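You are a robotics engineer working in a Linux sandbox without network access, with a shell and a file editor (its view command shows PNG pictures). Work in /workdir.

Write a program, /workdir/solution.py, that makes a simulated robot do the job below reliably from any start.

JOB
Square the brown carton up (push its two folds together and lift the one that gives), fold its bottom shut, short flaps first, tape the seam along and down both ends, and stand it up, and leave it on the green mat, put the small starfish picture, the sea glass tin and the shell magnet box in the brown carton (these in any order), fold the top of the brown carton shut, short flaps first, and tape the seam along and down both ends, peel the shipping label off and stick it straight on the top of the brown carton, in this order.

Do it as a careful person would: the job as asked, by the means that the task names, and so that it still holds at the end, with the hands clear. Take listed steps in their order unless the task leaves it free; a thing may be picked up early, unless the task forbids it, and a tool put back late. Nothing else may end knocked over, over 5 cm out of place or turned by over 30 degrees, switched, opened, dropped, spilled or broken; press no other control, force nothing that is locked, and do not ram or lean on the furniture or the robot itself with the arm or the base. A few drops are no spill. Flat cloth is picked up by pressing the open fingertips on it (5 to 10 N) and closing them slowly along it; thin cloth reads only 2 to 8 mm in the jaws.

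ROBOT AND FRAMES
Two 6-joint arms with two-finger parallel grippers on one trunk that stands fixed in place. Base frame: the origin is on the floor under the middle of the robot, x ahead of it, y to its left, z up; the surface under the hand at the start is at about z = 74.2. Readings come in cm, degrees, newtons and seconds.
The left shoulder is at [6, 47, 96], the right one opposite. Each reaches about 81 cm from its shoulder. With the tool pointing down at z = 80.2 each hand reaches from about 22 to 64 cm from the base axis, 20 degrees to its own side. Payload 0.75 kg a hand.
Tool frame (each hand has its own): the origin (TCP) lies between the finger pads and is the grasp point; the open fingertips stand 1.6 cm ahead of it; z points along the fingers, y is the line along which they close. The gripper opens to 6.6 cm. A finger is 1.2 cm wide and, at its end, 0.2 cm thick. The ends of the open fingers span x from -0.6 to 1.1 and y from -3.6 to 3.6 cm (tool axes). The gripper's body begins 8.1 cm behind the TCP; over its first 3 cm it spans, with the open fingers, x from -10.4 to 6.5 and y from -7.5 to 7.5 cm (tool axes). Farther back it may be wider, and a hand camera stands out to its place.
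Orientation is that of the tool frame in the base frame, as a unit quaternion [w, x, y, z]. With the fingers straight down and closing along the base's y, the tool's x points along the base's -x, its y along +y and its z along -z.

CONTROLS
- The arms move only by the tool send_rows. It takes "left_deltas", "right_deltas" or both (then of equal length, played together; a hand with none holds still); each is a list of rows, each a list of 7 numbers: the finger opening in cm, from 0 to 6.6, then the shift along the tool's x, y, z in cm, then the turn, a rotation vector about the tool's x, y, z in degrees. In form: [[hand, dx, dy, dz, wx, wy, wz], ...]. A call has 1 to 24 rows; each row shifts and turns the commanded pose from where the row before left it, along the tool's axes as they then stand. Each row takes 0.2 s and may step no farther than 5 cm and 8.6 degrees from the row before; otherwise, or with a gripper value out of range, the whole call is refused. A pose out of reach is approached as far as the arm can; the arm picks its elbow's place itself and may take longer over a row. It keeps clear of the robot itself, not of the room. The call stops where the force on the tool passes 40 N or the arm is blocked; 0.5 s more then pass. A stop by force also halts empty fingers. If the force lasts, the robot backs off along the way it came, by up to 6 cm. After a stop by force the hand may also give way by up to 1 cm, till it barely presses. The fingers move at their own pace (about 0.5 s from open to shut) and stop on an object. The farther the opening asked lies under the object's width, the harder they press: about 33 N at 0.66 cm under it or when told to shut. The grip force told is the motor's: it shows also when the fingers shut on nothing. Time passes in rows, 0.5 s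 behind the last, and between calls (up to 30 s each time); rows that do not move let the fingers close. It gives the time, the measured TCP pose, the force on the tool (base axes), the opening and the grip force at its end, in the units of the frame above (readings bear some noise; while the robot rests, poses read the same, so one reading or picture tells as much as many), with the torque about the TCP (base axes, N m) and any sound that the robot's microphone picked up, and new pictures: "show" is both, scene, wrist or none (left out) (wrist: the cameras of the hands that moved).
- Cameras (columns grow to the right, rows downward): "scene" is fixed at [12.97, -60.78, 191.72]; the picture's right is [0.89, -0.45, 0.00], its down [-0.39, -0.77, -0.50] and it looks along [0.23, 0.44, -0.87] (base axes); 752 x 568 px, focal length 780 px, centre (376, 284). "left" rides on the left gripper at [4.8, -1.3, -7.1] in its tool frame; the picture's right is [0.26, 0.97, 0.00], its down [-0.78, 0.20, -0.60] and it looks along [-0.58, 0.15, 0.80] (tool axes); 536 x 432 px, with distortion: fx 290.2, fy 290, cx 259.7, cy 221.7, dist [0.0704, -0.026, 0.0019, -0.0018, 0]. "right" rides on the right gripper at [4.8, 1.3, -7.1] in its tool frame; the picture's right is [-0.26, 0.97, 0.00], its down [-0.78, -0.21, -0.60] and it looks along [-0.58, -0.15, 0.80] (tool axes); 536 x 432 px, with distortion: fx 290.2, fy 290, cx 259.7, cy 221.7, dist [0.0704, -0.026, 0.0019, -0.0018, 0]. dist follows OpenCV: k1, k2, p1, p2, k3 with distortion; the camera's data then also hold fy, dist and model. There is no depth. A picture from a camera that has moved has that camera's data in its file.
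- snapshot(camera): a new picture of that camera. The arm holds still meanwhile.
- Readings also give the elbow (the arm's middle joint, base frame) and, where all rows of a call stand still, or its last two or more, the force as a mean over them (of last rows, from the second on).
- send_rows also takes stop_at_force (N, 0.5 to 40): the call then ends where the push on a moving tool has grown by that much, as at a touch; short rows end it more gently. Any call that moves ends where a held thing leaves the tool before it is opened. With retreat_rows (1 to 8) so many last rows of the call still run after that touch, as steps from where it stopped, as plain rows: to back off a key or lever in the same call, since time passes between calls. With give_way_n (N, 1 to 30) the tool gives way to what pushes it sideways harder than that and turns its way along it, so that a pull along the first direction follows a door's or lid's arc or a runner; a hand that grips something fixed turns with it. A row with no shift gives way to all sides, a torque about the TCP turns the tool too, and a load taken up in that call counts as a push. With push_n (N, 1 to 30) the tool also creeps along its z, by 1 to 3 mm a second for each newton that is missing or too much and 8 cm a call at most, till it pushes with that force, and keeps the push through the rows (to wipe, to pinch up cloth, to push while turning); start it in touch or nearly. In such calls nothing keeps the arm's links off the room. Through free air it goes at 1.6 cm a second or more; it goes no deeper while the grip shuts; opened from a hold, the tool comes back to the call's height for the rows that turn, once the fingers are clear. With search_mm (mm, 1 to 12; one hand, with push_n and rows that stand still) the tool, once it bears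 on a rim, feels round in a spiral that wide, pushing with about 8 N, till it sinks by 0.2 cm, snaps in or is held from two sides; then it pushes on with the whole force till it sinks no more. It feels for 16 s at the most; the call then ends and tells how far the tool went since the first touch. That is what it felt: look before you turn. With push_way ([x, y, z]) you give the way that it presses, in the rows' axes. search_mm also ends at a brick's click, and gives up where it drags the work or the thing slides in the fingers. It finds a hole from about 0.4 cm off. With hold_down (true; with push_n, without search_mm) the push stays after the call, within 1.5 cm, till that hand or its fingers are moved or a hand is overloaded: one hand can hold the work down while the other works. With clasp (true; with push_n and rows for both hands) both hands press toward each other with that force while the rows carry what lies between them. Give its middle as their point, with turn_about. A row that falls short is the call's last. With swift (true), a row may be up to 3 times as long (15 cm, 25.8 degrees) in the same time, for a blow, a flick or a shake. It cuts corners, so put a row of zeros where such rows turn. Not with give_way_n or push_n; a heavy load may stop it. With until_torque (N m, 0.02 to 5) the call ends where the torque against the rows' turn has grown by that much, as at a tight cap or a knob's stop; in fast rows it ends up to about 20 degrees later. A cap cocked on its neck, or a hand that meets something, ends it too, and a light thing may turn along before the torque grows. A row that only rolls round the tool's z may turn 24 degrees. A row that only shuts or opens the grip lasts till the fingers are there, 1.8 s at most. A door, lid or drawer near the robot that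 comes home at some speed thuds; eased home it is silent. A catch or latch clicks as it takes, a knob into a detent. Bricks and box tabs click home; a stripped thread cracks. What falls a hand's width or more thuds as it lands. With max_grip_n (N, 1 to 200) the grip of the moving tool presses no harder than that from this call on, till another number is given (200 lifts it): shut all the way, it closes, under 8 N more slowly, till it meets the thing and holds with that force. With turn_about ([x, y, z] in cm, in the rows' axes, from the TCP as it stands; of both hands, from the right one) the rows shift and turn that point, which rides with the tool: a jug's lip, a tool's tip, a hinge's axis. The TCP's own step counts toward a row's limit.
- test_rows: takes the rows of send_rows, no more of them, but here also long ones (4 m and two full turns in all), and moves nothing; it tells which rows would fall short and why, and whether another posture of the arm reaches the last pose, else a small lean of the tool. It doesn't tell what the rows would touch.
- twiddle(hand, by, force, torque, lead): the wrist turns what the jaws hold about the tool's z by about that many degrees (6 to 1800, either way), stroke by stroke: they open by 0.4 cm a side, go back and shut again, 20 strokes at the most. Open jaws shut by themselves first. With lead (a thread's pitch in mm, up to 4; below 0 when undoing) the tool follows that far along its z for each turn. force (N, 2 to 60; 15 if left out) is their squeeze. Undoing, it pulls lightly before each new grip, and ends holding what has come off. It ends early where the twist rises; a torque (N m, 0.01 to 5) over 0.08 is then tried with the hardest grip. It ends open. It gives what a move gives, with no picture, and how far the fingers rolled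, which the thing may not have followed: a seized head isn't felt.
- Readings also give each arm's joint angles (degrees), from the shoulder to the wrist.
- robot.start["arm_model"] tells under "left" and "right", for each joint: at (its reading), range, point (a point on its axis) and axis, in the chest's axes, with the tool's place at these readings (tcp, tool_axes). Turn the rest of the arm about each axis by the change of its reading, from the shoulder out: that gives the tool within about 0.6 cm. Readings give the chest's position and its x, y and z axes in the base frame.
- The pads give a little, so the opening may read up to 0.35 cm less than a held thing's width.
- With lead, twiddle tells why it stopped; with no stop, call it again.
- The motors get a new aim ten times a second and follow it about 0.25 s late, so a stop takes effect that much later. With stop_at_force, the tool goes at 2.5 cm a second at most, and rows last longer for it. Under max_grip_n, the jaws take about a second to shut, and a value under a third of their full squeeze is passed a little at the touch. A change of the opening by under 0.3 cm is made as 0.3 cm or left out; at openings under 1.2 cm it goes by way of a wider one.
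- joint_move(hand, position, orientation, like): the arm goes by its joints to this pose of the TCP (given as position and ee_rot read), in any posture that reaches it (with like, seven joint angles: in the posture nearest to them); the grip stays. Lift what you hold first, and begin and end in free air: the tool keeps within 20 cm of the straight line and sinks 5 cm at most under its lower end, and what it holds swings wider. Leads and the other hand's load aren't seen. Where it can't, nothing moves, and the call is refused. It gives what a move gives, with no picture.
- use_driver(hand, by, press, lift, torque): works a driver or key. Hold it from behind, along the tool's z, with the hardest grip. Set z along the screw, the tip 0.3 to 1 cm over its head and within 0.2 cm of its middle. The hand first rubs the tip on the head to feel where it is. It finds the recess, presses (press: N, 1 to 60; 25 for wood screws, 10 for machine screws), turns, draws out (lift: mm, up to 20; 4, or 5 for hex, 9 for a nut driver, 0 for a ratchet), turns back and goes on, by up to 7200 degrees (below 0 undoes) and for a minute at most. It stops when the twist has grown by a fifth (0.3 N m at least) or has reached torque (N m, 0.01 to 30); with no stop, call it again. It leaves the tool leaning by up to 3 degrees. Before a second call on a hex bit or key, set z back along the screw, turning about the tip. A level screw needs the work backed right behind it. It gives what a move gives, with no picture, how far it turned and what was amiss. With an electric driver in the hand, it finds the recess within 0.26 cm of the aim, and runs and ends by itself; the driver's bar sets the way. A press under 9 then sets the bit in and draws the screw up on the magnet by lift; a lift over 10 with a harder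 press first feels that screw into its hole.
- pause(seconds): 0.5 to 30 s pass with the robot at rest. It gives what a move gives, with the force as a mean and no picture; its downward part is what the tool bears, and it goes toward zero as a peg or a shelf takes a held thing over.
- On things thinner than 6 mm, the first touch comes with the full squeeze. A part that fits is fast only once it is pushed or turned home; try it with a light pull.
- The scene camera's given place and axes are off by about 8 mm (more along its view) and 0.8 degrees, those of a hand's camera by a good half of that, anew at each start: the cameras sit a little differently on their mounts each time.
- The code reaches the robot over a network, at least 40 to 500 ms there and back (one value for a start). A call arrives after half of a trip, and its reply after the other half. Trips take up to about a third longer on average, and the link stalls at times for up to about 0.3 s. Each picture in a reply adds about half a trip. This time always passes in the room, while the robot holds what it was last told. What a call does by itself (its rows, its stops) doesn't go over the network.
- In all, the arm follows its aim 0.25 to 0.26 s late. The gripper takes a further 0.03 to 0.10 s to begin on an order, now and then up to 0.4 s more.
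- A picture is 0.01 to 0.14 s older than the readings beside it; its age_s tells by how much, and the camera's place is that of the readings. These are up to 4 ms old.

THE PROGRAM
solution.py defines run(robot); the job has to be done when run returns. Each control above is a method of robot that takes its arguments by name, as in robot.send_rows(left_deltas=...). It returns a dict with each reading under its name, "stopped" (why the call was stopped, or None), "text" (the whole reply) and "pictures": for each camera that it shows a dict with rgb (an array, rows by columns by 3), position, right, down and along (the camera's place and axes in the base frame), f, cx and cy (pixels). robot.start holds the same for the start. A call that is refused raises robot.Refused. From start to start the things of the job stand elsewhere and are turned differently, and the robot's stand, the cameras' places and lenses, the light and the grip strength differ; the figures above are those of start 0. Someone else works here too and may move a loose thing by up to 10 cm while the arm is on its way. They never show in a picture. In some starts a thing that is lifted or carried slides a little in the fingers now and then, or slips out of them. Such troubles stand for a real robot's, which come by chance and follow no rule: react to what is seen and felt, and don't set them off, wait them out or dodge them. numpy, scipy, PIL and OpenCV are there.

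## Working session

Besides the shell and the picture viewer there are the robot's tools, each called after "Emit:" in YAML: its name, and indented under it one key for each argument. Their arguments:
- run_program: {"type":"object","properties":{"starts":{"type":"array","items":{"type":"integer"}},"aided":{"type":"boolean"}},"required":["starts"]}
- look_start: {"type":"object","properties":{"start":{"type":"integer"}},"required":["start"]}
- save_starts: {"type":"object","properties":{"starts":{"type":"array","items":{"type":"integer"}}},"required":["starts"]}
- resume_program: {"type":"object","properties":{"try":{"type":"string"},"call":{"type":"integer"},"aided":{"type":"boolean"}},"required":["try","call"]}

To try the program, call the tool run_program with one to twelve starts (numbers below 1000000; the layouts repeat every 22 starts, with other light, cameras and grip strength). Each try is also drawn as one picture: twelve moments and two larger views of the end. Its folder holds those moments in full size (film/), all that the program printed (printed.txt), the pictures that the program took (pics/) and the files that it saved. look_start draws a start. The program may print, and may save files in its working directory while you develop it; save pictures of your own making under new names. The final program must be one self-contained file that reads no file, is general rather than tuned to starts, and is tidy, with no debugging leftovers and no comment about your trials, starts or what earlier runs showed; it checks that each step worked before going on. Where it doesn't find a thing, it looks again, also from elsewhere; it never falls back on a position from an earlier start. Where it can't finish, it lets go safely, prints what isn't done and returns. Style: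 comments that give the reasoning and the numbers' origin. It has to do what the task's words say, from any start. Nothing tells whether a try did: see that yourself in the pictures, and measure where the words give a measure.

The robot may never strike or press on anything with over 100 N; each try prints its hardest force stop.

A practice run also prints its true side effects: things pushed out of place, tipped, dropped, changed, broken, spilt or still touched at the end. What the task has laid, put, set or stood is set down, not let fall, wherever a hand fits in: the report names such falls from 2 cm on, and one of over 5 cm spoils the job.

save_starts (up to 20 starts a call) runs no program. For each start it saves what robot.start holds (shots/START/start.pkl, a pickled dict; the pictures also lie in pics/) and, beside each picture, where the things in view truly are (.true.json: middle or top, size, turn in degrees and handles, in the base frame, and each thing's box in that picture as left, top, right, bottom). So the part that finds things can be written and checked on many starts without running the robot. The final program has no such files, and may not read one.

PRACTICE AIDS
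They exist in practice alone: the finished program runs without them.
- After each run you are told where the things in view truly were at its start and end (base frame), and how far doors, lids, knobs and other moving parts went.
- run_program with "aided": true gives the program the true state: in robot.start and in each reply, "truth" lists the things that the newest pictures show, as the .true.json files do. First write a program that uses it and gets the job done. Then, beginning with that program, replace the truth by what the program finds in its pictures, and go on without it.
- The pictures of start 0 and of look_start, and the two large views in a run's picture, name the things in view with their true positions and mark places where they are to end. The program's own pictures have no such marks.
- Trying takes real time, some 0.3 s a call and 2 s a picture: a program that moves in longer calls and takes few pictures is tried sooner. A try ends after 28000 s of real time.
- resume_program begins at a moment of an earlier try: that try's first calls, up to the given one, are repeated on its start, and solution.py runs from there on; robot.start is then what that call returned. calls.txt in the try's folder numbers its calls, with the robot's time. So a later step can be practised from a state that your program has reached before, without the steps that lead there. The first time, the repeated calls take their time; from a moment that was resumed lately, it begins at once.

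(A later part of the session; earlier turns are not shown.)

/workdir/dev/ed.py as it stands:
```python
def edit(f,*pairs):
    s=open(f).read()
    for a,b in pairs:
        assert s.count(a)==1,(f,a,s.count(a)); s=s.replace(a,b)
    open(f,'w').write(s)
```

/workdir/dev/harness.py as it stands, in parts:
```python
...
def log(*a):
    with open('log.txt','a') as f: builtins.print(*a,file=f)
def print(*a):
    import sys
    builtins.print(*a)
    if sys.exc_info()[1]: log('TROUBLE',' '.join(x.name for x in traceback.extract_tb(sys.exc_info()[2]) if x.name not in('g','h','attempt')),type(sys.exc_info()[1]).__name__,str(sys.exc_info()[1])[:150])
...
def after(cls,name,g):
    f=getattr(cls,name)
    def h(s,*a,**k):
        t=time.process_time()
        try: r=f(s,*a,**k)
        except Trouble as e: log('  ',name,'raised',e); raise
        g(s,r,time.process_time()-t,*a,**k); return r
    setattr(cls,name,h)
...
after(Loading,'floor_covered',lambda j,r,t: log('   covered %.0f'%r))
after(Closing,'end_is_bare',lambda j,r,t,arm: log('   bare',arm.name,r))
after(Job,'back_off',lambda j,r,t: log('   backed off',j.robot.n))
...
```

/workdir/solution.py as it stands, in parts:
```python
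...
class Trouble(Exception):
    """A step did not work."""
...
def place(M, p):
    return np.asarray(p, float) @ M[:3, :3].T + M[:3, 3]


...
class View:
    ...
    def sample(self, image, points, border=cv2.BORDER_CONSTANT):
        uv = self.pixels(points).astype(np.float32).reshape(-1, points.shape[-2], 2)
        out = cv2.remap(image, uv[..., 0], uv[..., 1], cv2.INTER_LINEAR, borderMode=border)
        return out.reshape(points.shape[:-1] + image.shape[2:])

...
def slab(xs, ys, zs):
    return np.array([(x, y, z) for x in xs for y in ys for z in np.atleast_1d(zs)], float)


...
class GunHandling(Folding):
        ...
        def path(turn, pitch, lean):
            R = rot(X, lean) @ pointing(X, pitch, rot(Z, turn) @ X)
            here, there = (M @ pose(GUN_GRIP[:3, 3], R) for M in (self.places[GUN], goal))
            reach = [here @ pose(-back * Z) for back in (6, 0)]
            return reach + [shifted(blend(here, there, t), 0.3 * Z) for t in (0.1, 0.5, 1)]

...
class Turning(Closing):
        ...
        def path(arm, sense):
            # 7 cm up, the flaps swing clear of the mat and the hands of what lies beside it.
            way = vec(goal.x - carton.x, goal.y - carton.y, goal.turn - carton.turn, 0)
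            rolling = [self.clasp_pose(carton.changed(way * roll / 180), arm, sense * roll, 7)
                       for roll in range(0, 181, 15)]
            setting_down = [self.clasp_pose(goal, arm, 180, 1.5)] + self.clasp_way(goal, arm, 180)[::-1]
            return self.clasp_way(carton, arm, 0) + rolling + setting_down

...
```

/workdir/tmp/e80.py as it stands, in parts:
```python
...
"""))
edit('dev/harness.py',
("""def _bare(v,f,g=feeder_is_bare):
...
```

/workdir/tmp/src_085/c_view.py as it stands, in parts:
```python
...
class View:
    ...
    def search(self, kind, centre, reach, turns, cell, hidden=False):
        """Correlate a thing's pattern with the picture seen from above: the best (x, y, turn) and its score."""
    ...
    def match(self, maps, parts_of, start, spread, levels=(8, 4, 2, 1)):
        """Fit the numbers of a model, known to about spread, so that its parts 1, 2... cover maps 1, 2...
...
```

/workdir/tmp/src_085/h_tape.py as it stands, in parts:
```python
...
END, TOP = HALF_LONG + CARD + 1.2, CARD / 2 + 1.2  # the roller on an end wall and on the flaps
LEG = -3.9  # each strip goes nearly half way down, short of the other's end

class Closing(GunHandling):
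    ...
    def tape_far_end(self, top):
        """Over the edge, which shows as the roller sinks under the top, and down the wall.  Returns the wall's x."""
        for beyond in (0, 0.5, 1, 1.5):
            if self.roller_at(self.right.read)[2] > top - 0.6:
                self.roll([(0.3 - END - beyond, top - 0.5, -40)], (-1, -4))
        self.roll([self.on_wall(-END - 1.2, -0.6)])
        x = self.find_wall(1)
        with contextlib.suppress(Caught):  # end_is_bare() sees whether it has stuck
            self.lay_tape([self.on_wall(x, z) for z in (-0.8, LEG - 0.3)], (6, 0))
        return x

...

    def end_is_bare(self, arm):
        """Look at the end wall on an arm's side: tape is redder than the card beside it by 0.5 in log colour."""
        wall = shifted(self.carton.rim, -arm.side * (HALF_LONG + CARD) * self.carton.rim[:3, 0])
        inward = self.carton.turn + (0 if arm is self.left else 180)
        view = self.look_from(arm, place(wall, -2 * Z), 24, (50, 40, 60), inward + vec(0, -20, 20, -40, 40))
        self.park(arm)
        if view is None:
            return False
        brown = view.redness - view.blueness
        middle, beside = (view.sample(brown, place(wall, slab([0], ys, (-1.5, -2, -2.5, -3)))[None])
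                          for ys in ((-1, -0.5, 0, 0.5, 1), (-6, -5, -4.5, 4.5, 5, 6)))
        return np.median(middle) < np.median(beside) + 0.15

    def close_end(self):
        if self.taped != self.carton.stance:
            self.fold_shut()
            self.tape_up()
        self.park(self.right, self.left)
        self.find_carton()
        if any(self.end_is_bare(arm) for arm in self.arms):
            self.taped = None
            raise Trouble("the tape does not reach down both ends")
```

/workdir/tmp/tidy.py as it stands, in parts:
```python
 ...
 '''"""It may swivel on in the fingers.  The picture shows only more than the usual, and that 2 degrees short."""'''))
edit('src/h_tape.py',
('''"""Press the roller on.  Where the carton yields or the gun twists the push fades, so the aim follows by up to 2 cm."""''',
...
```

```bash
cd /workdir; cp solution.py tmp/final_085.py; python3 - <<'E'
import sys; sys.path.insert(0,'dev')
from ed import edit
edit('src/h_tape.py',
('''    def end_is_bare(self, arm):
        """Look at the end wall on an arm's side: tape is redder than the card beside it by 0.5 in log colour."""''',
'''    def leg_length(self, arm):
        """How far the tape goes down the end wall on an arm's side: it is redder than the card by 0.5 in log colour."""'''),
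('''        if view is None:
            return False
        brown = view.redness - view.blueness
        middle, beside = (view.sample(brown, place(wall, slab([0], ys, (-1.5, -2, -2.5, -3)))[None])
                          for ys in ((-1, -0.5, 0, 0.5, 1), (-6, -5, -4.5, 4.5, 5, 6)))
        return np.median(middle) < np.median(beside) + 0.15
''','''        if view is None:
            raise Trouble("there is no looking at the carton's end")
        brown, depths = view.redness - view.blueness, np.arange(1, 7, 0.2)
        middle, beside = (np.median(view.sample(brown, place(wall, [slab([0], [y], -depths) for y in ys])), 0)
                          for ys in ((-1, -0.5, 0, 0.5, 1), (-6, -5, -4.5, 4.5, 5, 6)))
        return min(depths[middle < beside + 0.15], default=7)
'''),
('''        if any(self.end_is_bare(arm) for arm in self.arms):''','''        if any(self.leg_length(arm) < 5 for arm in self.arms):'''),
('''# end_is_bare() sees''','''# leg_length() sees'''),
('''LEG = -3.9  # each strip goes nearly half way down, short of the other's end''','''LEG = -3.9  # the roller's lowest point; with its loose ends the strip goes 6 cm down each wall'''))
edit('dev/harness.py',("after(Closing,'end_is_bare',lambda j,r,t,arm: log('   bare',arm.name,r))","after(Closing,'leg_length',lambda j,r,t,arm: log('   leg',arm.name,'%.1f'%r))"))
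E
grep -n "end_is_bare" dev/*.py dev/*.sh; dev/set.sh None "'peel'" False
```

```text
(no output)
```

Emit:
run_program:
  starts: [93,96,92,20]
  aided: true

```text
start 93: the program ran to its end; ended at 1731 s after 926 calls; force stops 0; side effects: none; picture: runs/086_start93/film.png
truly, at the start (base frame, cm): brown carton middle [43.2, -4.0, 74.4], turned -95.0 degrees; green mat top [42.8, -1.5, 74.2], turned -90.0 degrees; small starfish picture middle [40.9, 28.7, 75.6], turned 2.0 degrees; brown carton inside top [39.1, -3.6, 82.0], turned -95.0 degrees; sea glass tin middle [27.8, 43.6, 75.8], turned -18.0 degrees; shell magnet box middle [45.3, 38.6, 75.6], turned -61.0 degrees; shipping label middle [58.1, 28.3, 81.5], turned -101.0 degrees; brown carton front bottom flap middle [34.7, -3.1, 74.4], turned to 0.0 degrees (shut 90.0, open 0.0); brown carton left bottom flap middle [35.4, 0.3, 75.0], turned to 0.0 degrees (shut 90.0, open 0.0); brown carton left wall middle [43.6, -0.5, 75.0], turned to 2.0 degrees (shut 90.0, open 0.0); brown carton back bottom flap middle [33.2, -18.1, 75.3], turned to 0.0 degrees (shut 90.0, open 0.0); brown carton back wall middle [41.8, -18.9, 75.3], turned to 178.0 degrees (shut 90.0, open 0.0); brown carton left top flap middle [51.8, -1.2, 75.0], turned to 0.0 degrees (shut 90.0, open 0.0); brown carton front top flap middle [51.8, -4.8, 74.4], turned to 0.0 degrees (shut 90.0, open 0.0); brown carton back top flap middle [50.4, -19.7, 75.3], turned to 0.0 degrees (shut 90.0, open 0.0); label feeder middle [60.6, 27.8, 77.7], turned -101.0 degrees
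truly, at the end (base frame, cm): brown carton middle [45.2, -2.4, 79.2], turned -45.0 degrees; shipping label middle [58.1, 28.3, 81.5], turned -101.0 degrees
truly, parts that move: brown carton front bottom flap turns from 90 (shut) to 0 (open) degrees: 0 at the start, -3.5 to 90.3 on the way, 90 at the end; brown carton left bottom flap turns from 90 (shut) to 0 (open) degrees: 0 at the start, -1.2 to 143.9 on the way, 89.7 at the end; brown carton left wall turns from 90 (shut) to 0 (open) degrees: 2 at the start, 2 to 124.4 on the way, 89.2 at the end; brown carton back bottom flap turns from 90 (shut) to 0 (open) degrees: 0 at the start, -8.2 to 90.3 on the way, 90 at the end; brown carton back wall turns from 90 (shut) to 0 (open) degrees: 178 at the start, 55.7 to 178 on the way, 90.8 at the end; brown carton left top flap turns from 90 (shut) to 0 (open) degrees: 0 at the start, -0.2 to 135.5 on the way, 90 at the end; brown carton front top flap turns from 90 (shut) to 0 (open) degrees: 0 at the start, -105.9 to 90.3 on the way, 90.3 at the end; brown carton back top flap turns from 90 (shut) to 0 (open) degrees: 0 at the start, -103.8 to 90.3 on the way, 90.1 at the end
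Trouble on the way to fold: the tape does not reach down both ends.

start 96: the program ran to its end; ended at 1430 s after 758 calls; force stops 0; side effects: none; picture: runs/086_start96/film.png
truly, at the start (base frame, cm): brown carton middle [43.1, -3.3, 74.4], turned -115.0 degrees; green mat top [42.8, -1.5, 74.2], turned -90.0 degrees; small starfish picture middle [38.7, 35.8, 75.6], turned 94.0 degrees; brown carton inside top [39.3, -1.5, 82.0], turned -115.0 degrees; sea glass tin middle [28.2, 27.5, 75.8], turned 57.0 degrees; shell magnet box middle [54.1, 34.1, 75.6], turned 95.0 degrees; shipping label middle [66.0, 25.1, 81.5], turned -74.0 degrees; brown carton front bottom flap middle [35.3, 0.4, 74.4], turned to 0.0 degrees (shut 90.0, open 0.0); brown carton left bottom flap middle [37.1, 3.4, 75.0], turned to 0.0 degrees (shut 90.0, open 0.0); brown carton back bottom flap middle [28.8, -13.1, 75.3], turned to 0.0 degrees (shut 90.0, open 0.0); brown carton left wall middle [44.6, -0.1, 75.0], turned to 2.0 degrees (shut 90.0, open 0.0); brown carton back wall middle [36.6, -16.8, 75.3], turned to 178.0 degrees (shut 90.0, open 0.0); brown carton front top flap middle [50.8, -7.0, 74.4], turned to 0.0 degrees (shut 90.0, open 0.0); brown carton left top flap middle [52.0, -3.7, 75.0], turned to 0.0 degrees (shut 90.0, open 0.0); brown carton back top flap middle [44.4, -20.6, 75.3], turned to 0.0 degrees (shut 90.0, open 0.0); carton leaflet middle [73.4, -6.6, 87.3], turned -90.0 degrees
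truly, at the end (base frame, cm): brown carton middle [44.3, -3.1, 79.2], turned -46.0 degrees; green mat top [42.8, -1.5, 74.2], turned -90.0 degrees; shipping label middle [66.0, 25.1, 81.5], turned -74.0 degrees
truly, parts that move: brown carton front bottom flap turns from 90 (shut) to 0 (open) degrees: 0 at the start, -4.2 to 90.3 on the way, 90 at the end; brown carton left bottom flap turns from 90 (shut) to 0 (open) degrees: 0 at the start, -0.8 to 143.3 on the way, 89.7 at the end; brown carton back bottom flap turns from 90 (shut) to 0 (open) degrees: 0 at the start, -5.4 to 90.3 on the way, 90 at the end; brown carton left wall turns from 90 (shut) to 0 (open) degrees: 2 at the start, 2 to 124.3 on the way, 89.1 at the end; brown carton back wall turns from 90 (shut) to 0 (open) degrees: 178 at the start, 55.7 to 178 on the way, 90.9 at the end; brown carton front top flap turns from 90 (shut) to 0 (open) degrees: 0 at the start, -100 to 90.3 on the way, 90.3 at the end; brown carton left top flap turns from 90 (shut) to 0 (open) degrees: 0 at the start, 0 to 135.5 on the way, 90 at the end; brown carton back top flap turns from 90 (shut) to 0 (open) degrees: 0 at the start, -108.5 to 90.3 on the way, 90.1 at the end

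start 92: the program ran to its end; ended at 1738 s after 863 calls; force stops 0; side effects: none; picture: runs/086_start92/film.png
truly, at the start (base frame, cm): brown carton middle [47.9, 6.5, 74.4], turned -98.0 degrees; green mat top [42.8, -1.5, 74.2], turned -90.0 degrees; small starfish picture middle [35.3, 29.3, 75.6], turned 162.0 degrees; brown carton inside top [43.7, 7.1, 82.0], turned -98.0 degrees; sea glass tin middle [27.9, 41.2, 75.8], turned -70.0 degrees; shell magnet box middle [38.1, 39.6, 75.6], turned -152.0 degrees; shipping label middle [51.8, 29.3, 81.5], turned -79.0 degrees; brown carton back bottom flap middle [37.1, -7.1, 75.3], turned to 0.0 degrees (shut 90.0, open 0.0); brown carton front bottom flap middle [39.3, 7.7, 74.4], turned to 0.0 degrees (shut 90.0, open 0.0); brown carton left bottom flap middle [40.2, 11.2, 75.0], turned to 0.0 degrees (shut 90.0, open 0.0); brown carton back wall middle [45.7, -8.4, 75.3], turned to 178.0 degrees (shut 90.0, open 0.0); brown carton left wall middle [48.4, 9.9, 75.0], turned to 2.0 degrees (shut 90.0, open 0.0); brown carton back top flap middle [54.2, -9.6, 75.3], turned to 0.0 degrees (shut 90.0, open 0.0); brown carton front top flap middle [56.4, 5.2, 74.4], turned to 0.0 degrees (shut 90.0, open 0.0); brown carton left top flap middle [56.6, 8.7, 75.0], turned to 0.0 degrees (shut 90.0, open 0.0); label feeder middle [54.4, 29.8, 77.7], turned -79.0 degrees
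truly, at the end (base frame, cm): brown carton middle [44.8, -3.3, 79.2], turned -46.0 degrees; green mat top [42.8, -1.5, 74.2], turned -90.0 degrees; shipping label middle [51.8, 29.3, 81.5], turned -79.0 degrees; blue tape gun middle [43.6, -42.6, 76.9], turned -5.0 degrees
truly, parts that move: brown carton back bottom flap turns from 90 (shut) to 0 (open) degrees: 0 at the start, -6.4 to 90.3 on the way, 90 at the end; brown carton front bottom flap turns from 90 (shut) to 0 (open) degrees: 0 at the start, -5.8 to 90.4 on the way, 90 at the end; brown carton left bottom flap turns from 90 (shut) to 0 (open) degrees: 0 at the start, -0.9 to 142.8 on the way, 89.7 at the end; brown carton back wall turns from 90 (shut) to 0 (open) degrees: 178 at the start, 51.6 to 178 on the way, 91 at the end; brown carton left wall turns from 90 (shut) to 0 (open) degrees: 2 at the start, 2 to 128.4 on the way, 89 at the end; brown carton back top flap turns from 90 (shut) to 0 (open) degrees: 0 at the start, -110.7 to 90.3 on the way, 89.9 at the end; brown carton front top flap turns from 90 (shut) to 0 (open) degrees: 0 at the start, -99 to 90.3 on the way, 90.3 at the end; brown carton left top flap turns from 90 (shut) to 0 (open) degrees: 0 at the start, 0 to 135.5 on the way, 90 at the end

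start 20: the program ran to its end; ended at 2376 s after 1229 calls; force stops 0; side effects: none; picture: runs/086_start20/film.png
truly, at the start (base frame, cm): brown carton middle [41.9, -2.5, 74.4], turned -98.0 degrees; green mat top [42.8, -1.5, 74.2], turned -90.0 degrees; small starfish picture middle [33.6, 28.9, 75.6], turned -126.0 degrees; brown carton inside top [37.7, -1.9, 82.0], turned -98.0 degrees; sea glass tin middle [54.5, 40.9, 75.8], turned -74.0 degrees; shell magnet box middle [41.3, 41.0, 75.6], turned -76.0 degrees; shipping label middle [55.4, 28.6, 81.5], turned -97.0 degrees; brown carton front bottom flap middle [33.3, -1.2, 74.4], turned to 0.0 degrees (shut 90.0, open 0.0); brown carton left bottom flap middle [34.2, 2.2, 75.0], turned to 0.0 degrees (shut 90.0, open 0.0); brown carton back bottom flap middle [31.2, -16.1, 75.3], turned to 0.0 degrees (shut 90.0, open 0.0); brown carton left wall middle [42.4, 1.0, 75.0], turned to 2.0 degrees (shut 90.0, open 0.0); brown carton back wall middle [39.7, -17.3, 75.3], turned to 178.0 degrees (shut 90.0, open 0.0); brown carton front top flap middle [50.4, -3.7, 74.4], turned to 0.0 degrees (shut 90.0, open 0.0); brown carton left top flap middle [50.6, -0.2, 75.0], turned to 0.0 degrees (shut 90.0, open 0.0); brown carton back top flap middle [48.3, -18.6, 75.3], turned to 0.0 degrees (shut 90.0, open 0.0); label feeder middle [58.0, 28.3, 77.7], turned -97.0 degrees
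truly, at the end (base frame, cm): brown carton middle [45.5, -1.9, 79.2], turned -47.0 degrees; shipping label middle [55.4, 28.6, 81.5], turned -97.0 degrees
truly, parts that move: brown carton front bottom flap turns from 90 (shut) to 0 (open) degrees: 0 at the start, -3.7 to 90.3 on the way, 90 at the end; brown carton left bottom flap turns from 90 (shut) to 0 (open) degrees: 0 at the start, -1.5 to 142.1 on the way, 89.7 at the end; brown carton back bottom flap turns from 90 (shut) to 0 (open) degrees: 0 at the start, -6 to 90.3 on the way, 90 at the end; brown carton left wall turns from 90 (shut) to 0 (open) degrees: 2 at the start, 2 to 126.1 on the way, 89.2 at the end; brown carton back wall turns from 90 (shut) to 0 (open) degrees: 178 at the start, 53.9 to 178 on the way, 90.8 at the end; brown carton front top flap turns from 90 (shut) to 0 (open) degrees: 0 at the start, -100.5 to 90.3 on the way, 90.3 at the end; brown carton left top flap turns from 90 (shut) to 0 (open) degrees: 0 at the start, -0.4 to 135.5 on the way, 90 at the end; brown carton back top flap turns from 90 (shut) to 0 (open) degrees: 0 at the start, -102.4 to 90.3 on the way, 90 at the end
Trouble on the way to fold: the tape does not reach down both ends.
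Trouble on the way to fold: the tape does not stick to the flaps.
```

```bash
cd /workdir; grep -H "   leg\|TROUBLE\|STOP" runs/086_*/log.txt | cut -c1-220
```

```text
runs/086_start20/log.txt:   leg left 4.8
runs/086_start20/log.txt:TROUBLE close_end Trouble the tape does not reach down both ends
runs/086_start20/log.txt:TROUBLE close_end _tape tape_up tape_seam tape_flaps Trouble the tape does not stick to the flaps
runs/086_start20/log.txt:671 STOP stopped in row 21 (right hand): the held thing left the tool; the commanded pose is now the measured one
runs/086_start20/log.txt:808 STOP stopped in row 22 (right hand): the held thing left the tool; the commanded pose is now the measured one
runs/086_start20/log.txt:   leg left 6.8
runs/086_start20/log.txt:   leg right 5.2
runs/086_start20/log.txt:   leg left 7.0
runs/086_start20/log.txt:   leg right 7.0
runs/086_start92/log.txt:   leg left 6.8
runs/086_start92/log.txt:   leg right 5.2
runs/086_start92/log.txt:723 STOP stopped in row 10 (right hand): the held thing left the tool; the commanded pose is now the measured one
runs/086_start92/log.txt:   leg left 7.0
runs/086_start92/log.txt:   leg right 7.0
runs/086_start93/log.txt:   leg left 2.4
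runs/086_start93/log.txt:TROUBLE close_end Trouble the tape does not reach down both ends
runs/086_start93/log.txt:   leg left 6.8
runs/086_start93/log.txt:   leg right 5.8
runs/086_start93/log.txt:   leg left 7.0
runs/086_start93/log.txt:   leg right 7.0
runs/086_start96/log.txt:   leg left 6.6
runs/086_start96/log.txt:   leg right 5.6
runs/086_start96/log.txt:   leg left 7.0
runs/086_start96/log.txt:   leg right 7.0
```

```bash
cd /workdir; cat > tmp/far.py <<'E'
import sys,re
L=open(sys.argv[1]).read().split('\n'); which=[int(a) for a in sys.argv[3:]]; n=int(sys.argv[2])
ks=[i for i,l in enumerate(L) if 'snap' in l]
for w in which:
    k=ks[w]; out=[]
    for l in L[k-n:k+2]:
        if l.startswith('    T'):
            m=re.search(r'C\[.*',l); 
            if out and m: out[-1]+='  '+m.group(0)
        else: out.append(re.sub(r'\s+',' ',l))
    print('\n'.join(o[:150] for o in out)); print('---')
E
python3 tmp/far.py runs/086_start93/log.txt 42 0 1; python3 tmp/far.py runs/086_start20/log.txt 42 0
```

```text
341 l[43.9 -4.4 92.1] e[-0.1 -0.1 0.3] F[0 0 4] g0.00
342 l[43.9 -4.5 92.1] e[-0.1 -0.2 0.3] F[ 0 0 22] g0.00
 carton [39.8 -7.9] turn -48.6 skew 90 [90 90 90 90] err [0.1 -0.3] turn 0.2 skew 3 agree 0.98 misfit 1889 cpu 0.5  C[33.7, -12.3, 86.6] y-49 t90 G[-0
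345 r[39.4 -7.9 92.6] e[-0.4 -0. -0. ] F[-3 -2 4] g2.18  C[33.7, -12.3, 86.6] y-49 t90 G[-0.0 -0.1 0.3] tw0,1
346 !! heard: rip, rip
346 r[35.9 -3.5 92.7] e[-0.6 0.7 0. ] F[-1 -3 3] g2.18  C[33.8, -12.2, 86.6] y-49 t90 G[0.0 -0.1 0.3] tw-0,1
347 r[35.9 -3.6 92.6] e[-0.5 0.5 -0. ] F[-2 -2 1] g2.18  C[33.8, -12.2, 86.6] y-49 t90 G[-0.0 -0.1 0.2] tw-1,1
348 !! heard: rip, rip
348 r[33.4 -0.7 92.6] e[-0.2 0.2 0.4] F[ 0 -3 6] g2.18  C[33.8, -12.2, 86.6] y-49 t90 G[-0.0 0.0 0.2] tw0,1
349 !! heard: rip
349 r[31.3 1.1 92.2] e[-1.3 0.9 -0.4] F[-1 -1 2] g2.18  C[33.8, -12.2, 86.6] y-49 t90 G[-0.0 0.0 0.2] tw0,2
350 r[30.9 1.6 91.1] e[-0.8 0.3 -1.1] F[ 0 -4 -4] g2.18  C[33.9, -12.2, 86.6] y-49 t90 G[-0.1 0.0 0.2] tw0,2
351 r[30.8 2.1 90.2] e[-0.1 -0.1 -0.6] F[ 1 -4 -4] g2.18  C[33.9, -12.1, 86.6] y-49 t90 G[-0.1 0.1 0.3] tw0,2
352 r[30.7 2.3 90.4] e[-0. -0.1 -0.4] F[ 0 -4 -4] g2.18  C[33.9, -12.1, 86.6] y-49 t90 G[-0.1 0.1 0.3] tw0,1
355 r[31.1 1.8 90. ] e[-0.1 -0.1 -0.8] F[ 0 5 -5] g2.18  C[33.9, -12.1, 86.6] y-49 t90 G[-0.1 0.1 0.3] tw0,2
356 r[31.1 1.8 90. ] e[-0.3 0.2 -0.8] F[-2 7 -5] g2.18  C[33.9, -12.1, 86.6] y-49 t90 G[-0.1 0.0 0.3] tw0,2
357 r[31. 1.8 90. ] e[-0.7 0.5 -0.8] F[-2 7 -5] g2.18  C[33.9, -12.1, 86.6] y-49 t90 G[-0.1 0.1 0.2] tw-0,1
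358 r[31.4 1.8 90.4] e[ 0.2 -0.2 -0.2] F[-2 0 -4] g2.18  C[33.9, -12.2, 86.6] y-49 t90 G[-0.1 -0.1 0.3] tw-1,2
359 r[31.5 1.7 90.5] e[ 0.2 0. -0.1] F[-3 7 -5] g2.22  C[33.9, -12.2, 86.6] y-49 t90 G[0.0 -0.1 0.4] tw-1,3
360 !! heard: rip
360 r[31.5 1.6 87. ] e[ 0.2 -0.1 -0.2] F[-3 4 -1] g2.22  C[33.9, -12.2, 86.6] y-49 t90 G[-0.1 -0.1 0.4] tw-2,3
361 r[30.4 2.5 86.1] e[-0.1 -0.2 -0.8] F[ 0 5 -5] g2.22  C[33.9, -12.2, 86.6] y-49 t90 G[-0.0 -0.1 0.4] tw-2,3
362 r[26.8 6.5 86.3] e[-0.1 -0.3 -0.9] F[ 0 4 -6] g2.22  C[33.9, -12.2, 86.6] y-49 t90 G[-0.0 -0.0 0.3] tw-1,2
363 !! heard: snap
363 r[25.1 8.5 86.9] e[-0.1 -0.2 -0.9] F[ 0 4 -5] g2.18
---
501 l[36.2 -9.2 92.1] e[-0.2 -0.1 0.3] F[0 1 4] g0.00
502 l[36.2 -9.2 92. ] e[-0.1 -0. 0.2] F[ 3 -2 22] g0.00  C[25.6, -16.4, 86.6] y-54 t90 G[-0.3 -0.0 -0.1] tw1,-1
 carton [32.1 -12.7] turn -54.1 skew 88 [90 90 90 90] err [0.1 -0.5] turn -0.3 skew 1 agree 0.99 misfit 1946 cpu 0.5  C[25.6, -16.4, 86.6] y-54 t90 G[
505 r[ 32.2 -12.6 92.4] e[ 0.1 0.1 -0.1] F[2 2 6] g2.18  C[25.6, -16.4, 86.6] y-54 t90 G[-0.2 -0.1 0.1] tw-0,-0
506 !! heard: rip, rip
506 r[28.9 -8.4 92.3] e[-0.2 0.2 -0.2] F[ 1 -3 2] g2.18  C[25.6, -16.4, 86.6] y-54 t90 G[-0.2 -0.1 -0.0] tw-1,-0
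507 r[29.1 -8.5 92.4] e[-0. 0.2 -0.1] F[0 0 3] g2.18  C[25.6, -16.4, 86.6] y-54 t90 G[-0.1 -0.1 0.0] tw-1,0
508 !! heard: rip, rip
508 r[27. -5.3 92.4] e[ 0.3 -0. 0.2] F[ 1 -3 7] g2.18  C[25.5, -16.4, 86.6] y-54 t90 G[-0.3 0.0 0.0] tw1,1
509 !! heard: rip
509 r[25.6 -3.7 92.4] e[-0.1 0.1 -0.1] F[ 1 -3 4] g2.18  C[25.5, -16.4, 86.6] y-54 t90 G[-0.3 0.1 0.0] tw1,1
510 r[25.4 -3.1 92.3] e[ 0.5 -0.4 0.3] F[ 0 -3 4] g2.18  C[25.5, -16.4, 86.6] y-54 t90 G[-0.3 0.1 0.1] tw1,2
511 r[24.2 -2.4 91.1] e[-0.4 -0. -0.9] F[-1 -2 -3] g2.18  C[25.6, -16.4, 86.6] y-54 t90 G[-0.4 0.1 0.0] tw1,1
512 !! heard: rip
512 r[24.2 -2.2 90.1] e[ 0.1 -0.5 -0.7] F[ 1 -4 -3] g2.18  C[25.6, -16.4, 86.6] y-54 t90 G[-0.2 0.1 0.1] tw0,2
513 r[24.2 -2.1 90.3] e[ 0.1 -0.5 -0.5] F[ 1 -4 -4] g2.18
515 r[24.4 -2.2 90.4] e[-0.1 0. -0.4] F[-1 6 -6] g2.18  C[25.6, -16.4, 86.6] y-54 t90 G[-0.2 0.2 0.1] tw1,2
516 r[24.4 -2.2 90.4] e[-0.2 0.3 -0.4] F[-2 6 -6] g2.18  C[25.6, -16.4, 86.6] y-54 t90 G[-0.2 0.1 0.1] tw1,2
517 r[24.5 -2.2 90.4] e[-0.4 0.5 -0.4] F[-3 9 -5] g2.18  C[25.6, -16.4, 86.6] y-54 t90 G[-0.3 0.1 0.2] tw0,2
518 r[24.6 -2.3 90.4] e[ 0.1 -0. -0.2] F[-2 2 -5] g2.18  C[25.6, -16.4, 86.6] y-54 t90 G[-0.2 0.1 0.1] tw-0,2
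519 !! heard: rip, rip
519 r[24.7 -2.3 87.1] e[ 0.1 -0. -0.1] F[-3 5 -1] g2.18  C[25.6, -16.4, 86.6] y-54 t90 G[-0.2 0.1 0.2] tw-0,3
520 r[24. -1.4 86.6] e[ 0.1 0.1 -0.3] F[ 0 4 -6] g2.18  C[25.6, -16.4, 86.6] y-54 t90 G[-0.3 0.1 0.1] tw0,3
521 r[20.9 3. 86.7] e[ 0.1 0. -0.5] F[ 0 4 -6] g2.18  C[25.6, -16.4, 86.6] y-54 t90 G[-0.4 -0.0 0.0] tw-0,1
522 !! heard: snap
522 r[19.5 5. 87.3] e[ 0.2 0. -0.5] F[ 0 4 -5] g2.18
---
 swivel 0.8
361 r[40.3 -8. 93.6] e[0.2 0. 0.1] F[ 0 0 -3] g2.17  C[34.1, -12.2, 86.6] y-48 t90 G[-0.2 0.0 0.1] tw0,-0
362 r[40.3 -8.1 92.5] e[ 0.2 -0.1 -0. ] F[ 2 -1 8] g2.19  C[34.1, -12.2, 86.6] y-48 t90 G[-0.2 0.1 0.1] tw0,-0
363 !! heard: rip, rip
363 r[36.3 -4.1 92.4] e[-0.4 0.2 -0.2] F[-1 -3 3] g2.21  C[34.1, -12.2, 86.6] y-48 t90 G[-0.1 -0.0 0.1] tw-1,0
364 r[36.4 -4.2 92.3] e[-0.4 0.1 -0.3] F[-2 -1 1] g2.21  C[34.1, -12.2, 86.6] y-48 t90 G[-0.2 -0.1 0.1] tw-1,-0
365 r[36.6 -4.1 92.3] e[-0.2 0.2 0.1] F[ 0 -1 4] g2.21  C[34.1, -12.2, 86.6] y-48 t90 G[-0.2 -0.1 0.2] tw-2,1
366 !! heard: rip, rip
366 r[34.2 -1. 92.4] e[0.2 0.1 0.5] F[ 0 -4 7] g2.17  C[34.1, -12.2, 86.6] y-48 t90 G[-0.2 0.1 0.3] tw0,2
367 !! heard: rip
367 r[32.8 0.1 92.4] e[-0. 0.1 0.2] F[ 1 -3 5] g2.17  C[34.1, -12.2, 86.6] y-48 t90 G[-0.3 0.0 0.2] tw1,2
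368 r[32.1 1.1 92.2] e[ 0.1 -0.1 0.2] F[-2 -3 3] g2.17  C[34.1, -12.2, 86.6] y-48 t90 G[-0.3 0.2 0.3] tw1,2
369 r[31.1 1.6 90.9] e[-0.5 0.1 -1.2] F[-1 -4 -3] g2.17  C[34.1, -12.2, 86.6] y-48 t90 G[-0.3 0.0 0.2] tw0,1
370 !! heard: rip
370 r[31.3 1.7 90.3] e[ 0.2 -0.4 -0.5] F[ 0 -5 -3] g2.17  C[34.1, -12.2, 86.6] y-48 t90 G[-0.3 0.1 0.3] tw1,2
371 r[31.1 1.8 90.4] e[ 0.2 -0.4 -0.4] F[ 0 -4 -3] g2.17  C[34.1, -12.2, 86.6] y-48 t90 G[-0.3 0.1 0.2] tw0,1
375 r[31.4 1.7 90.8] e[-0.1 0.1 -0. ] F[ 0 5 -6] g2.17  C[34.1, -12.2, 86.6] y-48 t90 G[-0.2 0.0 0.2] tw1,2
376 r[31.4 1.7 90.7] e[-0.3 0.3 -0.1] F[-2 6 -5] g2.17  C[34.1, -12.2, 86.6] y-48 t90 G[-0.2 0.1 0.2] tw1,1
377 r[31.3 1.7 90.7] e[-0.6 0.6 -0.1] F[-3 7 -5] g2.17  C[34.1, -12.2, 86.6] y-48 t90 G[-0.2 0.1 0.2] tw0,2
378 r[31.5 1.5 90.8] e[ 0.1 -0.2 0.2] F[-2 0 -4] g2.21  C[34.1, -12.2, 86.6] y-48 t90 G[-0.3 0.1 0.3] tw-0,2
379 !! heard: rip
379 r[31.7 1.5 87.6] e[ 0.2 -0.2 0.4] F[-3 4 -2] g2.21  C[34.1, -12.2, 86.6] y-48 t90 G[-0.2 -0.1 0.3] tw-1,3
380 r[31. 2.6 87.1] e[0.1 0.2 0.2] F[ 0 3 -5] g2.21  C[34.1, -12.2, 86.6] y-48 t90 G[-0.3 -0.0 0.3] tw-1,2
381 r[27.2 6.5 87.2] e[ 0. -0. 0.] F[ 0 0 -6] g2.17  C[34.1, -12.2, 86.6] y-48 t90 G[-0.1 0.1 0.2] tw1,1
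382 !! heard: snap
382 r[25.6 8.4 87.7] e[ 0.1 0. -0.1] F[-1 5 -5] g2.17
---
```

```bash
cd /workdir; cat > tmp/ev.py <<'E'
import sys,re
L=open(sys.argv[1]).read().split('\n'); a,b=map(int,sys.argv[2:4]); out=[]; c=0; brief=len(sys.argv)>4
for l in L:
    m=re.match(r'(\d+) ',l)
    if m: c=int(m.group(1))
    if not a<=c<=b: continue
    if l.startswith('    T'):
        m=re.search(r'G\[.*',l)
        if out and m: out[-1]+='  '+m.group(0)
    elif not (brief and re.match(r'\d+ +[lr]\[',l)) and 'heard: rip' not in l: out.append(re.sub(r'\s+',' ',l))
print('\n'.join(o[:130] for o in out))
E
python3 tmp/ev.py runs/086_start20/log.txt 270 900 b; echo ======; python3 tmp/ev.py runs/086_start92/log.txt 270 440 b;  python3 tmp/ev.py runs/086_start92/log.txt 690 863 b
```

```text
 spot tape gun 0.98 [ 44. -40.4] -5 err [-0.2 0.2] 0
 spot tape gun 0.84 [ 44. -40.4] -5 err [-0.2 0.2] -0
 swivel 0.0  G[-0.2 0.0 -0.0] tw1,-3
 in hand [-0. 0.1 0.6 4. ] agree 0.98  G[-0.2 0.1 -0.1] tw1,-3  G[-0.1 -0.0 -0.1] tw1,-3
 swivel 4.8  G[-0.1 0.2 0.4] tw1,2  G[-0.1 0.1 0.4] tw1,2  G[-0.2 0.2 0.2] tw1,2
 in hand [-0. 0.1 0.6 4.2] agree 0.94  G[-0.2 0.2 0.2] tw2,2
 swivel 4.8  G[-0.1 0.2 0.3] tw1,2
 carton [39.7 -8.1] turn -49.2 skew 90 [90 90 90 90] err [0.1 -0.2] turn -0.1 skew 2 agree 0.97 misfit 575 cpu 0.5  G[-0.2 0.1 0.3
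 carton [40.1 -8.0] turn -48.3 skew 90 [90 90 90 90] err [0.4 -0.5] turn -0.3 skew 2 agree 0.98 misfit 1413 cpu 0.4  G[-0.3 0.2 0.
 swivel 4.8  G[-0.2 0.1 0.3] tw-0,3  G[-0.3 0.2 0.3] tw0,3  G[-0.3 0.0 0.3] tw0,3  G[-0.2 0.2 0.3] tw0,3
 swivel 8.8  G[-0.3 0.1 0.5] tw-0,7  G[-0.4 0.1 0.6] tw0,7  G[-0.3 0.1 0.7] tw0,8  G[-0.4 0.1 0.6] tw0,8
 swivel 0.8  G[-0.2 0.0 0.1] tw0,-0  G[-0.2 0.1 0.1] tw0,-0  G[-0.1 -0.0 0.1] tw-1,0  G[-0.2 -0.1 0.1] tw-1,-0  G[-0.2 -0.1 0.2] t
382 !! heard: snap  G[-0.3 0.1 0.2] tw-0,0  G[-0.4 0.1 0.2] tw-0,0  G[-0.3 0.1 0.1] tw0,-0
 in hand [-0. 0.1 0.6 9.6] agree 0.94  G[0.2 0.2 -0.0] tw1,-3
 swivel 11.6  G[0.0 -0.0 0.8] tw1,7  G[0.0 -0.1 0.8] tw1,8  G[0.2 0.1 0.3] tw1,1
 spot tape gun 0.98 [ 43.9 -40.9] -5 err [-0.2 0.2] 0
 carton [40.2 -7.6] turn -48.4 skew 90 [90 90 90 90] err [0.3 -0.4] turn -0.4 skew 2 agree 0.98 misfit 1284 cpu 0.5
 leg left 4.8
TROUBLE close_end Trouble the tape does not reach down both ends
 backed off 416
 carton [40.2 -7.6] turn -48.4 skew 87 [90. 90. 92. 91.] err [0.3 -0.3] turn -0.4 skew -0 agree 0.98 misfit 1518 cpu 2.2
 carton [36.7 -7.7] turn -48.8 skew 87 [90. 90. 92. 91.] err [0.4 -0.4] turn 0.3 skew -0 agree 0.98 misfit 816 cpu 0.5
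 carton [36.0 -7.8] turn -48.6 skew 87 [90. 90. 92. 91.] err [0.3 -0.3] turn 0.4 skew -0 agree 0.98 misfit 701 cpu 0.5
 carton [37.1 -6.9] turn -48.2 skew 87 [90 90 90 90] err [0.2 -0.3] turn 0.9 skew -0 agree 0.98 misfit 926 cpu 0.4
== tape call 445 t 931
 spot tape gun 0.86 [ 43.9 -40.9] -5 err [-0.2 0.2] -0
 swivel 0.0  G[0.0 0.0 0.1] tw1,-3
 in hand [0.2 0.1 0.7 4. ] agree 0.97  G[0.0 0.0 0.1] tw1,-3  G[0.1 0.0 0.1] tw1,-3
 swivel 4.8  G[0.1 -0.0 0.4] tw1,2  G[0.0 0.2 0.4] tw2,2  G[0.0 0.2 0.4] tw1,2
 in hand [0.2 0.1 0.7 4.1] agree 0.94  G[0.0 0.2 0.4] tw1,2
 swivel 4.8  G[-0.0 0.2 0.3] tw1,1
 carton [36.5 -7.4] turn -49.0 skew 87 [90 90 90 90] err [0.2 -0.3] turn 0.0 skew -0 agree 0.97 misfit 514 cpu 0.4  G[0.0 0.2 0.4]
 carton [36.7 -7.4] turn -48.7 skew 87 [90 90 90 90] err [0.3 -0.3] turn 0.4 skew -0 agree 0.98 misfit 1894 cpu 0.6  G[-0.1 0.1 0.
 swivel 4.8  G[-0.2 0.1 0.5] tw0,4  G[-0.0 0.1 0.6] tw-0,5  G[-0.1 0.1 0.6] tw0,6  G[-0.1 0.1 0.5] tw0,5
 swivel 8.8  G[-0.2 0.1 0.8] tw0,9  G[-0.3 0.1 0.9] tw0,10  G[-0.3 0.1 0.9] tw-0,10  G[-0.4 0.0 1.0] tw1,12  G[-0.4 0.1 1.0] tw1,1
 swivel 0.8  G[-0.1 0.0 0.5] tw-0,4  G[-0.1 0.2 0.5] tw0,4  G[-0.1 0.1 0.5] tw-0,5
 swivel 4.8
TROUBLE close_end _tape tape_up tape_seam tape_flaps Trouble the tape does not stick to the flaps  G[-0.1 0.1 0.8] tw-1,9  G[-0.2 
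532 !! heard: snap  G[-0.3 0.1 0.7] tw0,8  G[0.1 0.3 0.5] tw1,9  G[0.2 0.3 0.4] tw0,9  G[-0.3 0.1 0.6] tw0,8  G[-0.2 0.0 0.7] tw1,
 backed off 555
 carton [36.6 -6.7] turn -47.8 skew 87 [90. 90. 94. 90.] err [0.2 -0.2] turn 0.2 skew -0 agree 0.98 misfit 1571 cpu 1.9
 carton [36.6 -6.7] turn -47.5 skew 87 [90. 90. 94. 90.] err [0.2 -0.3] turn 0.5 skew -0 agree 0.98 misfit 1169 cpu 0.4
 carton [39.7 -7.0] turn -47.2 skew 90 [90. 90. 94. 90.] err [0.2 -0.4] turn -0.2 skew 2 agree 0.98 misfit 1197 cpu 0.5
 carton [40.0 -7.4] turn -48.7 skew 90 [90. 90. 94. 90.] err [0.2 -0.4] turn -0.7 skew 2 agree 0.98 misfit 821 cpu 0.4
 carton [41.8 -6.0] turn -48.2 skew 90 [90 90 90 90] err [0.2 -0.5] turn -0.1 skew 2 agree 0.98 misfit 1365 cpu 0.6
== tape call 592 t 1198
 spot tape gun 0.98 [ 43.8 -40.4] -6 err [-0.2 0.2] 1
 spot tape gun 0.85 [ 43.9 -40.4] -7 err [-0.1 0.2] 0
 swivel 0.0  G[-0.0 0.0 -0.0] tw1,-5
 in hand [0.2 0.1 0.7 4. ] agree 0.97  G[-0.0 0.0 -0.1] tw1,-5  G[-0.0 0.0 0.0] tw1,-4
 swivel 4.8  G[-0.0 0.0 0.3] tw1,0  G[-0.1 0.2 0.3] tw1,0  G[0.2 0.1 0.2] tw1,-2
 in hand [0.2 0.1 0.7 9.5] agree 0.95  G[0.3 0.2 0.2] tw1,-2
 swivel 11.5  G[0.1 -0.0 0.7] tw1,5  G[0.0 -0.0 0.6] tw1,4  G[0.1 0.1 0.4] tw1,1
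 spot tape gun 0.97 [ 44.4 -41. ] -5 err [-0.2 0.2] 1
 spot tape gun 0.85 [ 44.4 -41.1] -6 err [-0.2 0.1] -0
 swivel 0.0  G[-0.3 0.0 -1.8] tw1,1
 in hand [-0.2 0.1 -1.2 4. ] agree 0.98  G[-0.4 -0.1 -1.8] tw1,1  G[-0.3 -0.0 -1.8] tw1,1
 swivel 4.8  G[9.6 -2.3 0.4] tw-10,10  G[9.5 0.7 0.8] tw3,12  G[8.6 4.2 0.8] tw18,12
 in hand [-0.2 0.1 -1.2 21. ] agree 0.22  G[8.6 4.8 0.8] tw21,13
 swivel 4.8
671 STOP stopped in row 21 (right hand): the held thing left the tool; the commanded pose is now the measured one  G[23.6 -3.1 3.7
 spot tape gun none 0.00
 spot tape gun 0.98 [ 59.7 -45.6] 105 err [-0. -0.2] 1
 spot tape gun 0.98 [ 43.8 -40.3] -4 err [-0.3 0.2] 1
 spot tape gun 0.85 [ 43.9 -40.4] -4 err [-0.2 0.1] -0
 swivel 0.0  G[0.1 0.0 0.0] tw1,-4
 in hand [0.2 0.2 0.6 4. ] agree 0.97  G[0.1 -0.0 -0.0] tw1,-4  G[0.1 -0.0 -0.0] tw1,-3
 swivel 4.8  G[0.2 0.1 0.0] tw1,-3  G[0.1 0.1 -0.0] tw1,-3  G[0.1 0.2 -0.0] tw1,-3
 in hand [0.2 0.2 0.6 8.4] agree 0.94  G[0.2 0.1 -0.0] tw1,-3
 swivel 10.4  G[-0.0 0.2 0.4] tw1,3
 carton [41.6 -6.4] turn -49.5 skew 90 [90 90 90 90] err [0.3 -0.3] turn -1.4 skew 3 agree 0.98 misfit 557 cpu 0.4  G[-0.0 0.2 0.4
 carton [41.6 -6.5] turn -48.8 skew 90 [90 90 90 90] err [0.3 -0.4] turn -0.7 skew 3 agree 0.98 misfit 1908 cpu 0.5  G[-0.1 0.1 0.
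792 !! heard: snap  G[-0.1 0.1 0.3] tw-0,0  G[-0.1 0.1 0.3] tw-0,0  G[0.0 0.1 0.2] tw0,0
 in hand [ 0.2 0.2 0.6 10.1] agree 0.93  G[0.1 0.1 0.2] tw-0,1
 swivel 12.1
808 STOP stopped in row 22 (right hand): the held thing left the tool; the commanded pose is now the measured one  G[12.2 -11.2 -7
 spot tape gun 0.90 [ 49. -34.8] -60 err [-0. 0.2] 0
 spot tape gun 0.98 [ 43.8 -40.4] -4 err [-0.2 0.2] 1
 carton [41.7 -6.3] turn -48.6 skew 90 [90 90 90 90] err [0.2 -0.4] turn -0.5 skew 3 agree 0.98 misfit 1416 cpu 0.6
 leg left 6.8
 leg right 5.2
== turn call 855 t 1661
 carton [41.7 -6.3] turn -48.9 skew 90 [90 90 90 90] err [0.2 -0.4] turn -0.8 skew 3 agree 0.98 misfit 1373 cpu 0.3
 carton [38.1 -2.4] turn -79.2 skew 90 [90 90 90 90] err [0.2 -0.2] turn -0.1 skew 3 agree 0.98 misfit 1104 cpu 0.5
 carton [38.1 -2.5] turn -79.1 skew 90 [90 90 90 90] err [0.2 -0.3] turn -0.1 skew 3 agree 0.98 misfit 1093 cpu 0.6
 carton [37.8 -2.2] turn -81.2 skew 90 [90 90 90 90] err [0.2 -0.2] turn -0.1 skew 3 agree 0.98 misfit 1039 cpu 0.5
 carton [37.7 -2.2] turn -80.9 skew 90 [90 90 90 90] err [0.2 -0.2] turn 0.2 skew 3 agree 0.98 misfit 1090 cpu 0.7
======
 spot tape gun 0.96 [ 43.9 -41.7] -4 err [-0.2 -0.1] 0
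 spot tape gun 0.83 [ 44. -41.6] -4 err [-0.1 -0. ] -0
 swivel 0.0  G[-0.2 -0.0 -0.1] tw0,-3
 in hand [-0.1 0.1 0.6 4. ] agree 0.98  G[-0.1 -0.0 -0.1] tw1,-3  G[-0.1 0.0 -0.1] tw1,-3
 swivel 4.8  G[-0.2 0.1 0.4] tw1,1  G[-0.1 0.2 0.3] tw1,1  G[-0.1 0.2 0.4] tw0,2
 in hand [-0.1 0.1 0.6 3.9] agree 0.94  G[-0.1 0.2 0.4] tw1,2
 swivel 4.8  G[-0.0 0.2 0.4] tw1,2
 carton [39.9 -8.5] turn -46.8 skew 90 [90 90 90 90] err [0.4 -0.2] turn 0.1 skew 3 agree 0.97 misfit 1542 cpu 0.9  G[-0.1 0.2 0.4
 carton [40.1 -8.6] turn -47.6 skew 90 [90 90 90 90] err [0.5 -0.3] turn -0.7 skew 3 agree 0.97 misfit 1179 cpu 0.8  G[-0.1 0.2 0.
 swivel 4.8  G[-0.2 -0.1 0.5] tw-1,4  G[-0.2 -0.1 0.5] tw-1,3  G[-0.2 -0.1 0.5] tw-1,4  G[-0.3 -0.1 0.4] tw-1,3
 swivel 8.8  G[-0.3 -0.1 0.7] tw-1,7  G[-0.4 -0.1 0.7] tw-1,7  G[-0.4 -0.2 0.7] tw-2,7  G[-0.4 -0.2 0.8] tw-2,8
 swivel 0.8  G[-0.1 -0.2 0.3] tw-2,1  G[-0.1 -0.2 0.3] tw-2,1  G[-0.2 -0.2 0.4] tw-2,1  G[-0.1 -0.3 0.4] tw-3,2  G[0.1 -0.1 0.3] t
393 !! heard: snap  G[-0.0 0.0 0.1] tw-1,-3  G[-0.0 0.2 0.1] tw-0,-3  G[0.0 0.1 0.1] tw-0,-3
 in hand [-0.1 0.1 0.6 4.1] agree 0.93  G[0.0 0.1 0.1] tw-0,-3
 swivel 4.8  G[-0.1 -0.1 0.3] tw-0,1  G[-0.3 -0.1 0.2] tw-0,1  G[-0.3 0.1 0.2] tw0,1
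 spot tape gun 0.96 [ 43.6 -42. ] -5 err [-0.2 -0. ] 1
 carton [40.2 -8.7] turn -45.9 skew 90 [90 90 90 90] err [0.2 -0.4] turn 0.0 skew 3 agree 0.98 misfit 2476 cpu 0.3
 leg left 6.8
 leg right 5.2
== turn call 429 t 936
 carton [40.2 -8.7] turn -45.9 skew 90 [90 90 90 90] err [0.2 -0.4] turn 0.0 skew 3 agree 0.98 misfit 2428 cpu 0.6
== tape2 call 698 t 1447
 spot tape gun 0.82 [ 43.7 -42.1] -5 err [-0.1 -0.1] 1
 swivel 0.0
723 STOP stopped in row 10 (right hand): the held thing left the tool; the commanded pose is now the measured one  G[-0.2 -1.0 -6.
 spot tape gun 0.88 [ 44.1 -42.7] -4 err [-0.2 0.1] 1
 spot tape gun 0.82 [ 44.2 -42.7] -4 err [-0.1 0.1] 1
 swivel 0.0  G[-0.3 -0.1 -0.3] tw1,-3
 in hand [-0.1 0.1 0.3 4. ] agree 0.98  G[-0.2 -0.1 -0.3] tw1,-3  G[-0.2 0.0 -0.3] tw1,-4
 swivel 4.8  G[-0.1 0.1 0.1] tw0,1  G[-0.1 0.1 0.1] tw1,1  G[-0.1 0.2 0.2] tw1,2
 in hand [-0.1 0.1 0.3 4. ] agree 0.96  G[-0.2 0.2 0.2] tw1,2
 swivel 4.8  G[-0.1 0.1 0.0] tw0,1
 carton [39.3 -8.6] turn -46.4 skew 90 [90 90 90 90] err [0.0 -0.2] turn -0.5 skew 1 agree 0.97 misfit 1755 cpu 0.4  G[-0.1 0.2 -0
 carton [39.3 -8.6] turn -46.5 skew 90 [90 90 90 90] err [0.0 -0.2] turn -0.6 skew 1 agree 0.97 misfit 1331 cpu 0.7  G[-0.1 0.1 0.
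 swivel 4.8  G[-0.4 0.1 0.2] tw1,4  G[-0.3 -0.1 0.3] tw-0,4  G[-0.3 -0.1 0.2] tw-0,4  G[-0.4 -0.1 0.4] tw-1,6  G[-0.3 -0.0 0.3] tw
 swivel 8.8  G[-0.5 -0.1 0.6] tw0,9  G[-0.4 -0.2 0.6] tw-1,9  G[-0.4 -0.2 0.6] tw-2,9  G[-0.6 -0.1 0.6] tw-0,9  G[-0.4 -0.0 0.5] t
 swivel 0.8  G[-0.2 -0.1 -0.0] tw0,-1  G[-0.1 -0.2 -0.0] tw-1,-1  G[-0.1 -0.1 -0.1] tw-2,-2
827 !! heard: snap, rip  G[-0.0 -0.1 -0.2] tw-2,-3  G[-0.1 -0.1 -0.1] tw-2,-2
829 !! heard: snap  G[-0.1 0.1 -0.1] tw-0,-3  G[-0.1 0.1 -0.2] tw0,-3  G[-0.1 0.2 -0.2] tw-0,-4
 in hand [-0.1 0.1 0.3 4.3] agree 0.94  G[-0.0 0.2 -0.2] tw0,-3
 swivel 4.8  G[-0.1 -0.1 -0.0] tw-0,1  G[-0.2 -0.1 -0.1] tw0,0  G[-0.3 0.2 -0.2] tw1,1
 spot tape gun 0.96 [ 43.7 -42.3] -4 err [-0.1 0.1] 1
 carton [39.8 -9.0] turn -45.8 skew 90 [90 90 90 90] err [0.1 -0.5] turn 0.1 skew 1 agree 0.97 misfit 2732 cpu 0.6
 leg left 7.0
 leg right 7.0
== peel call 863 t 1738
```

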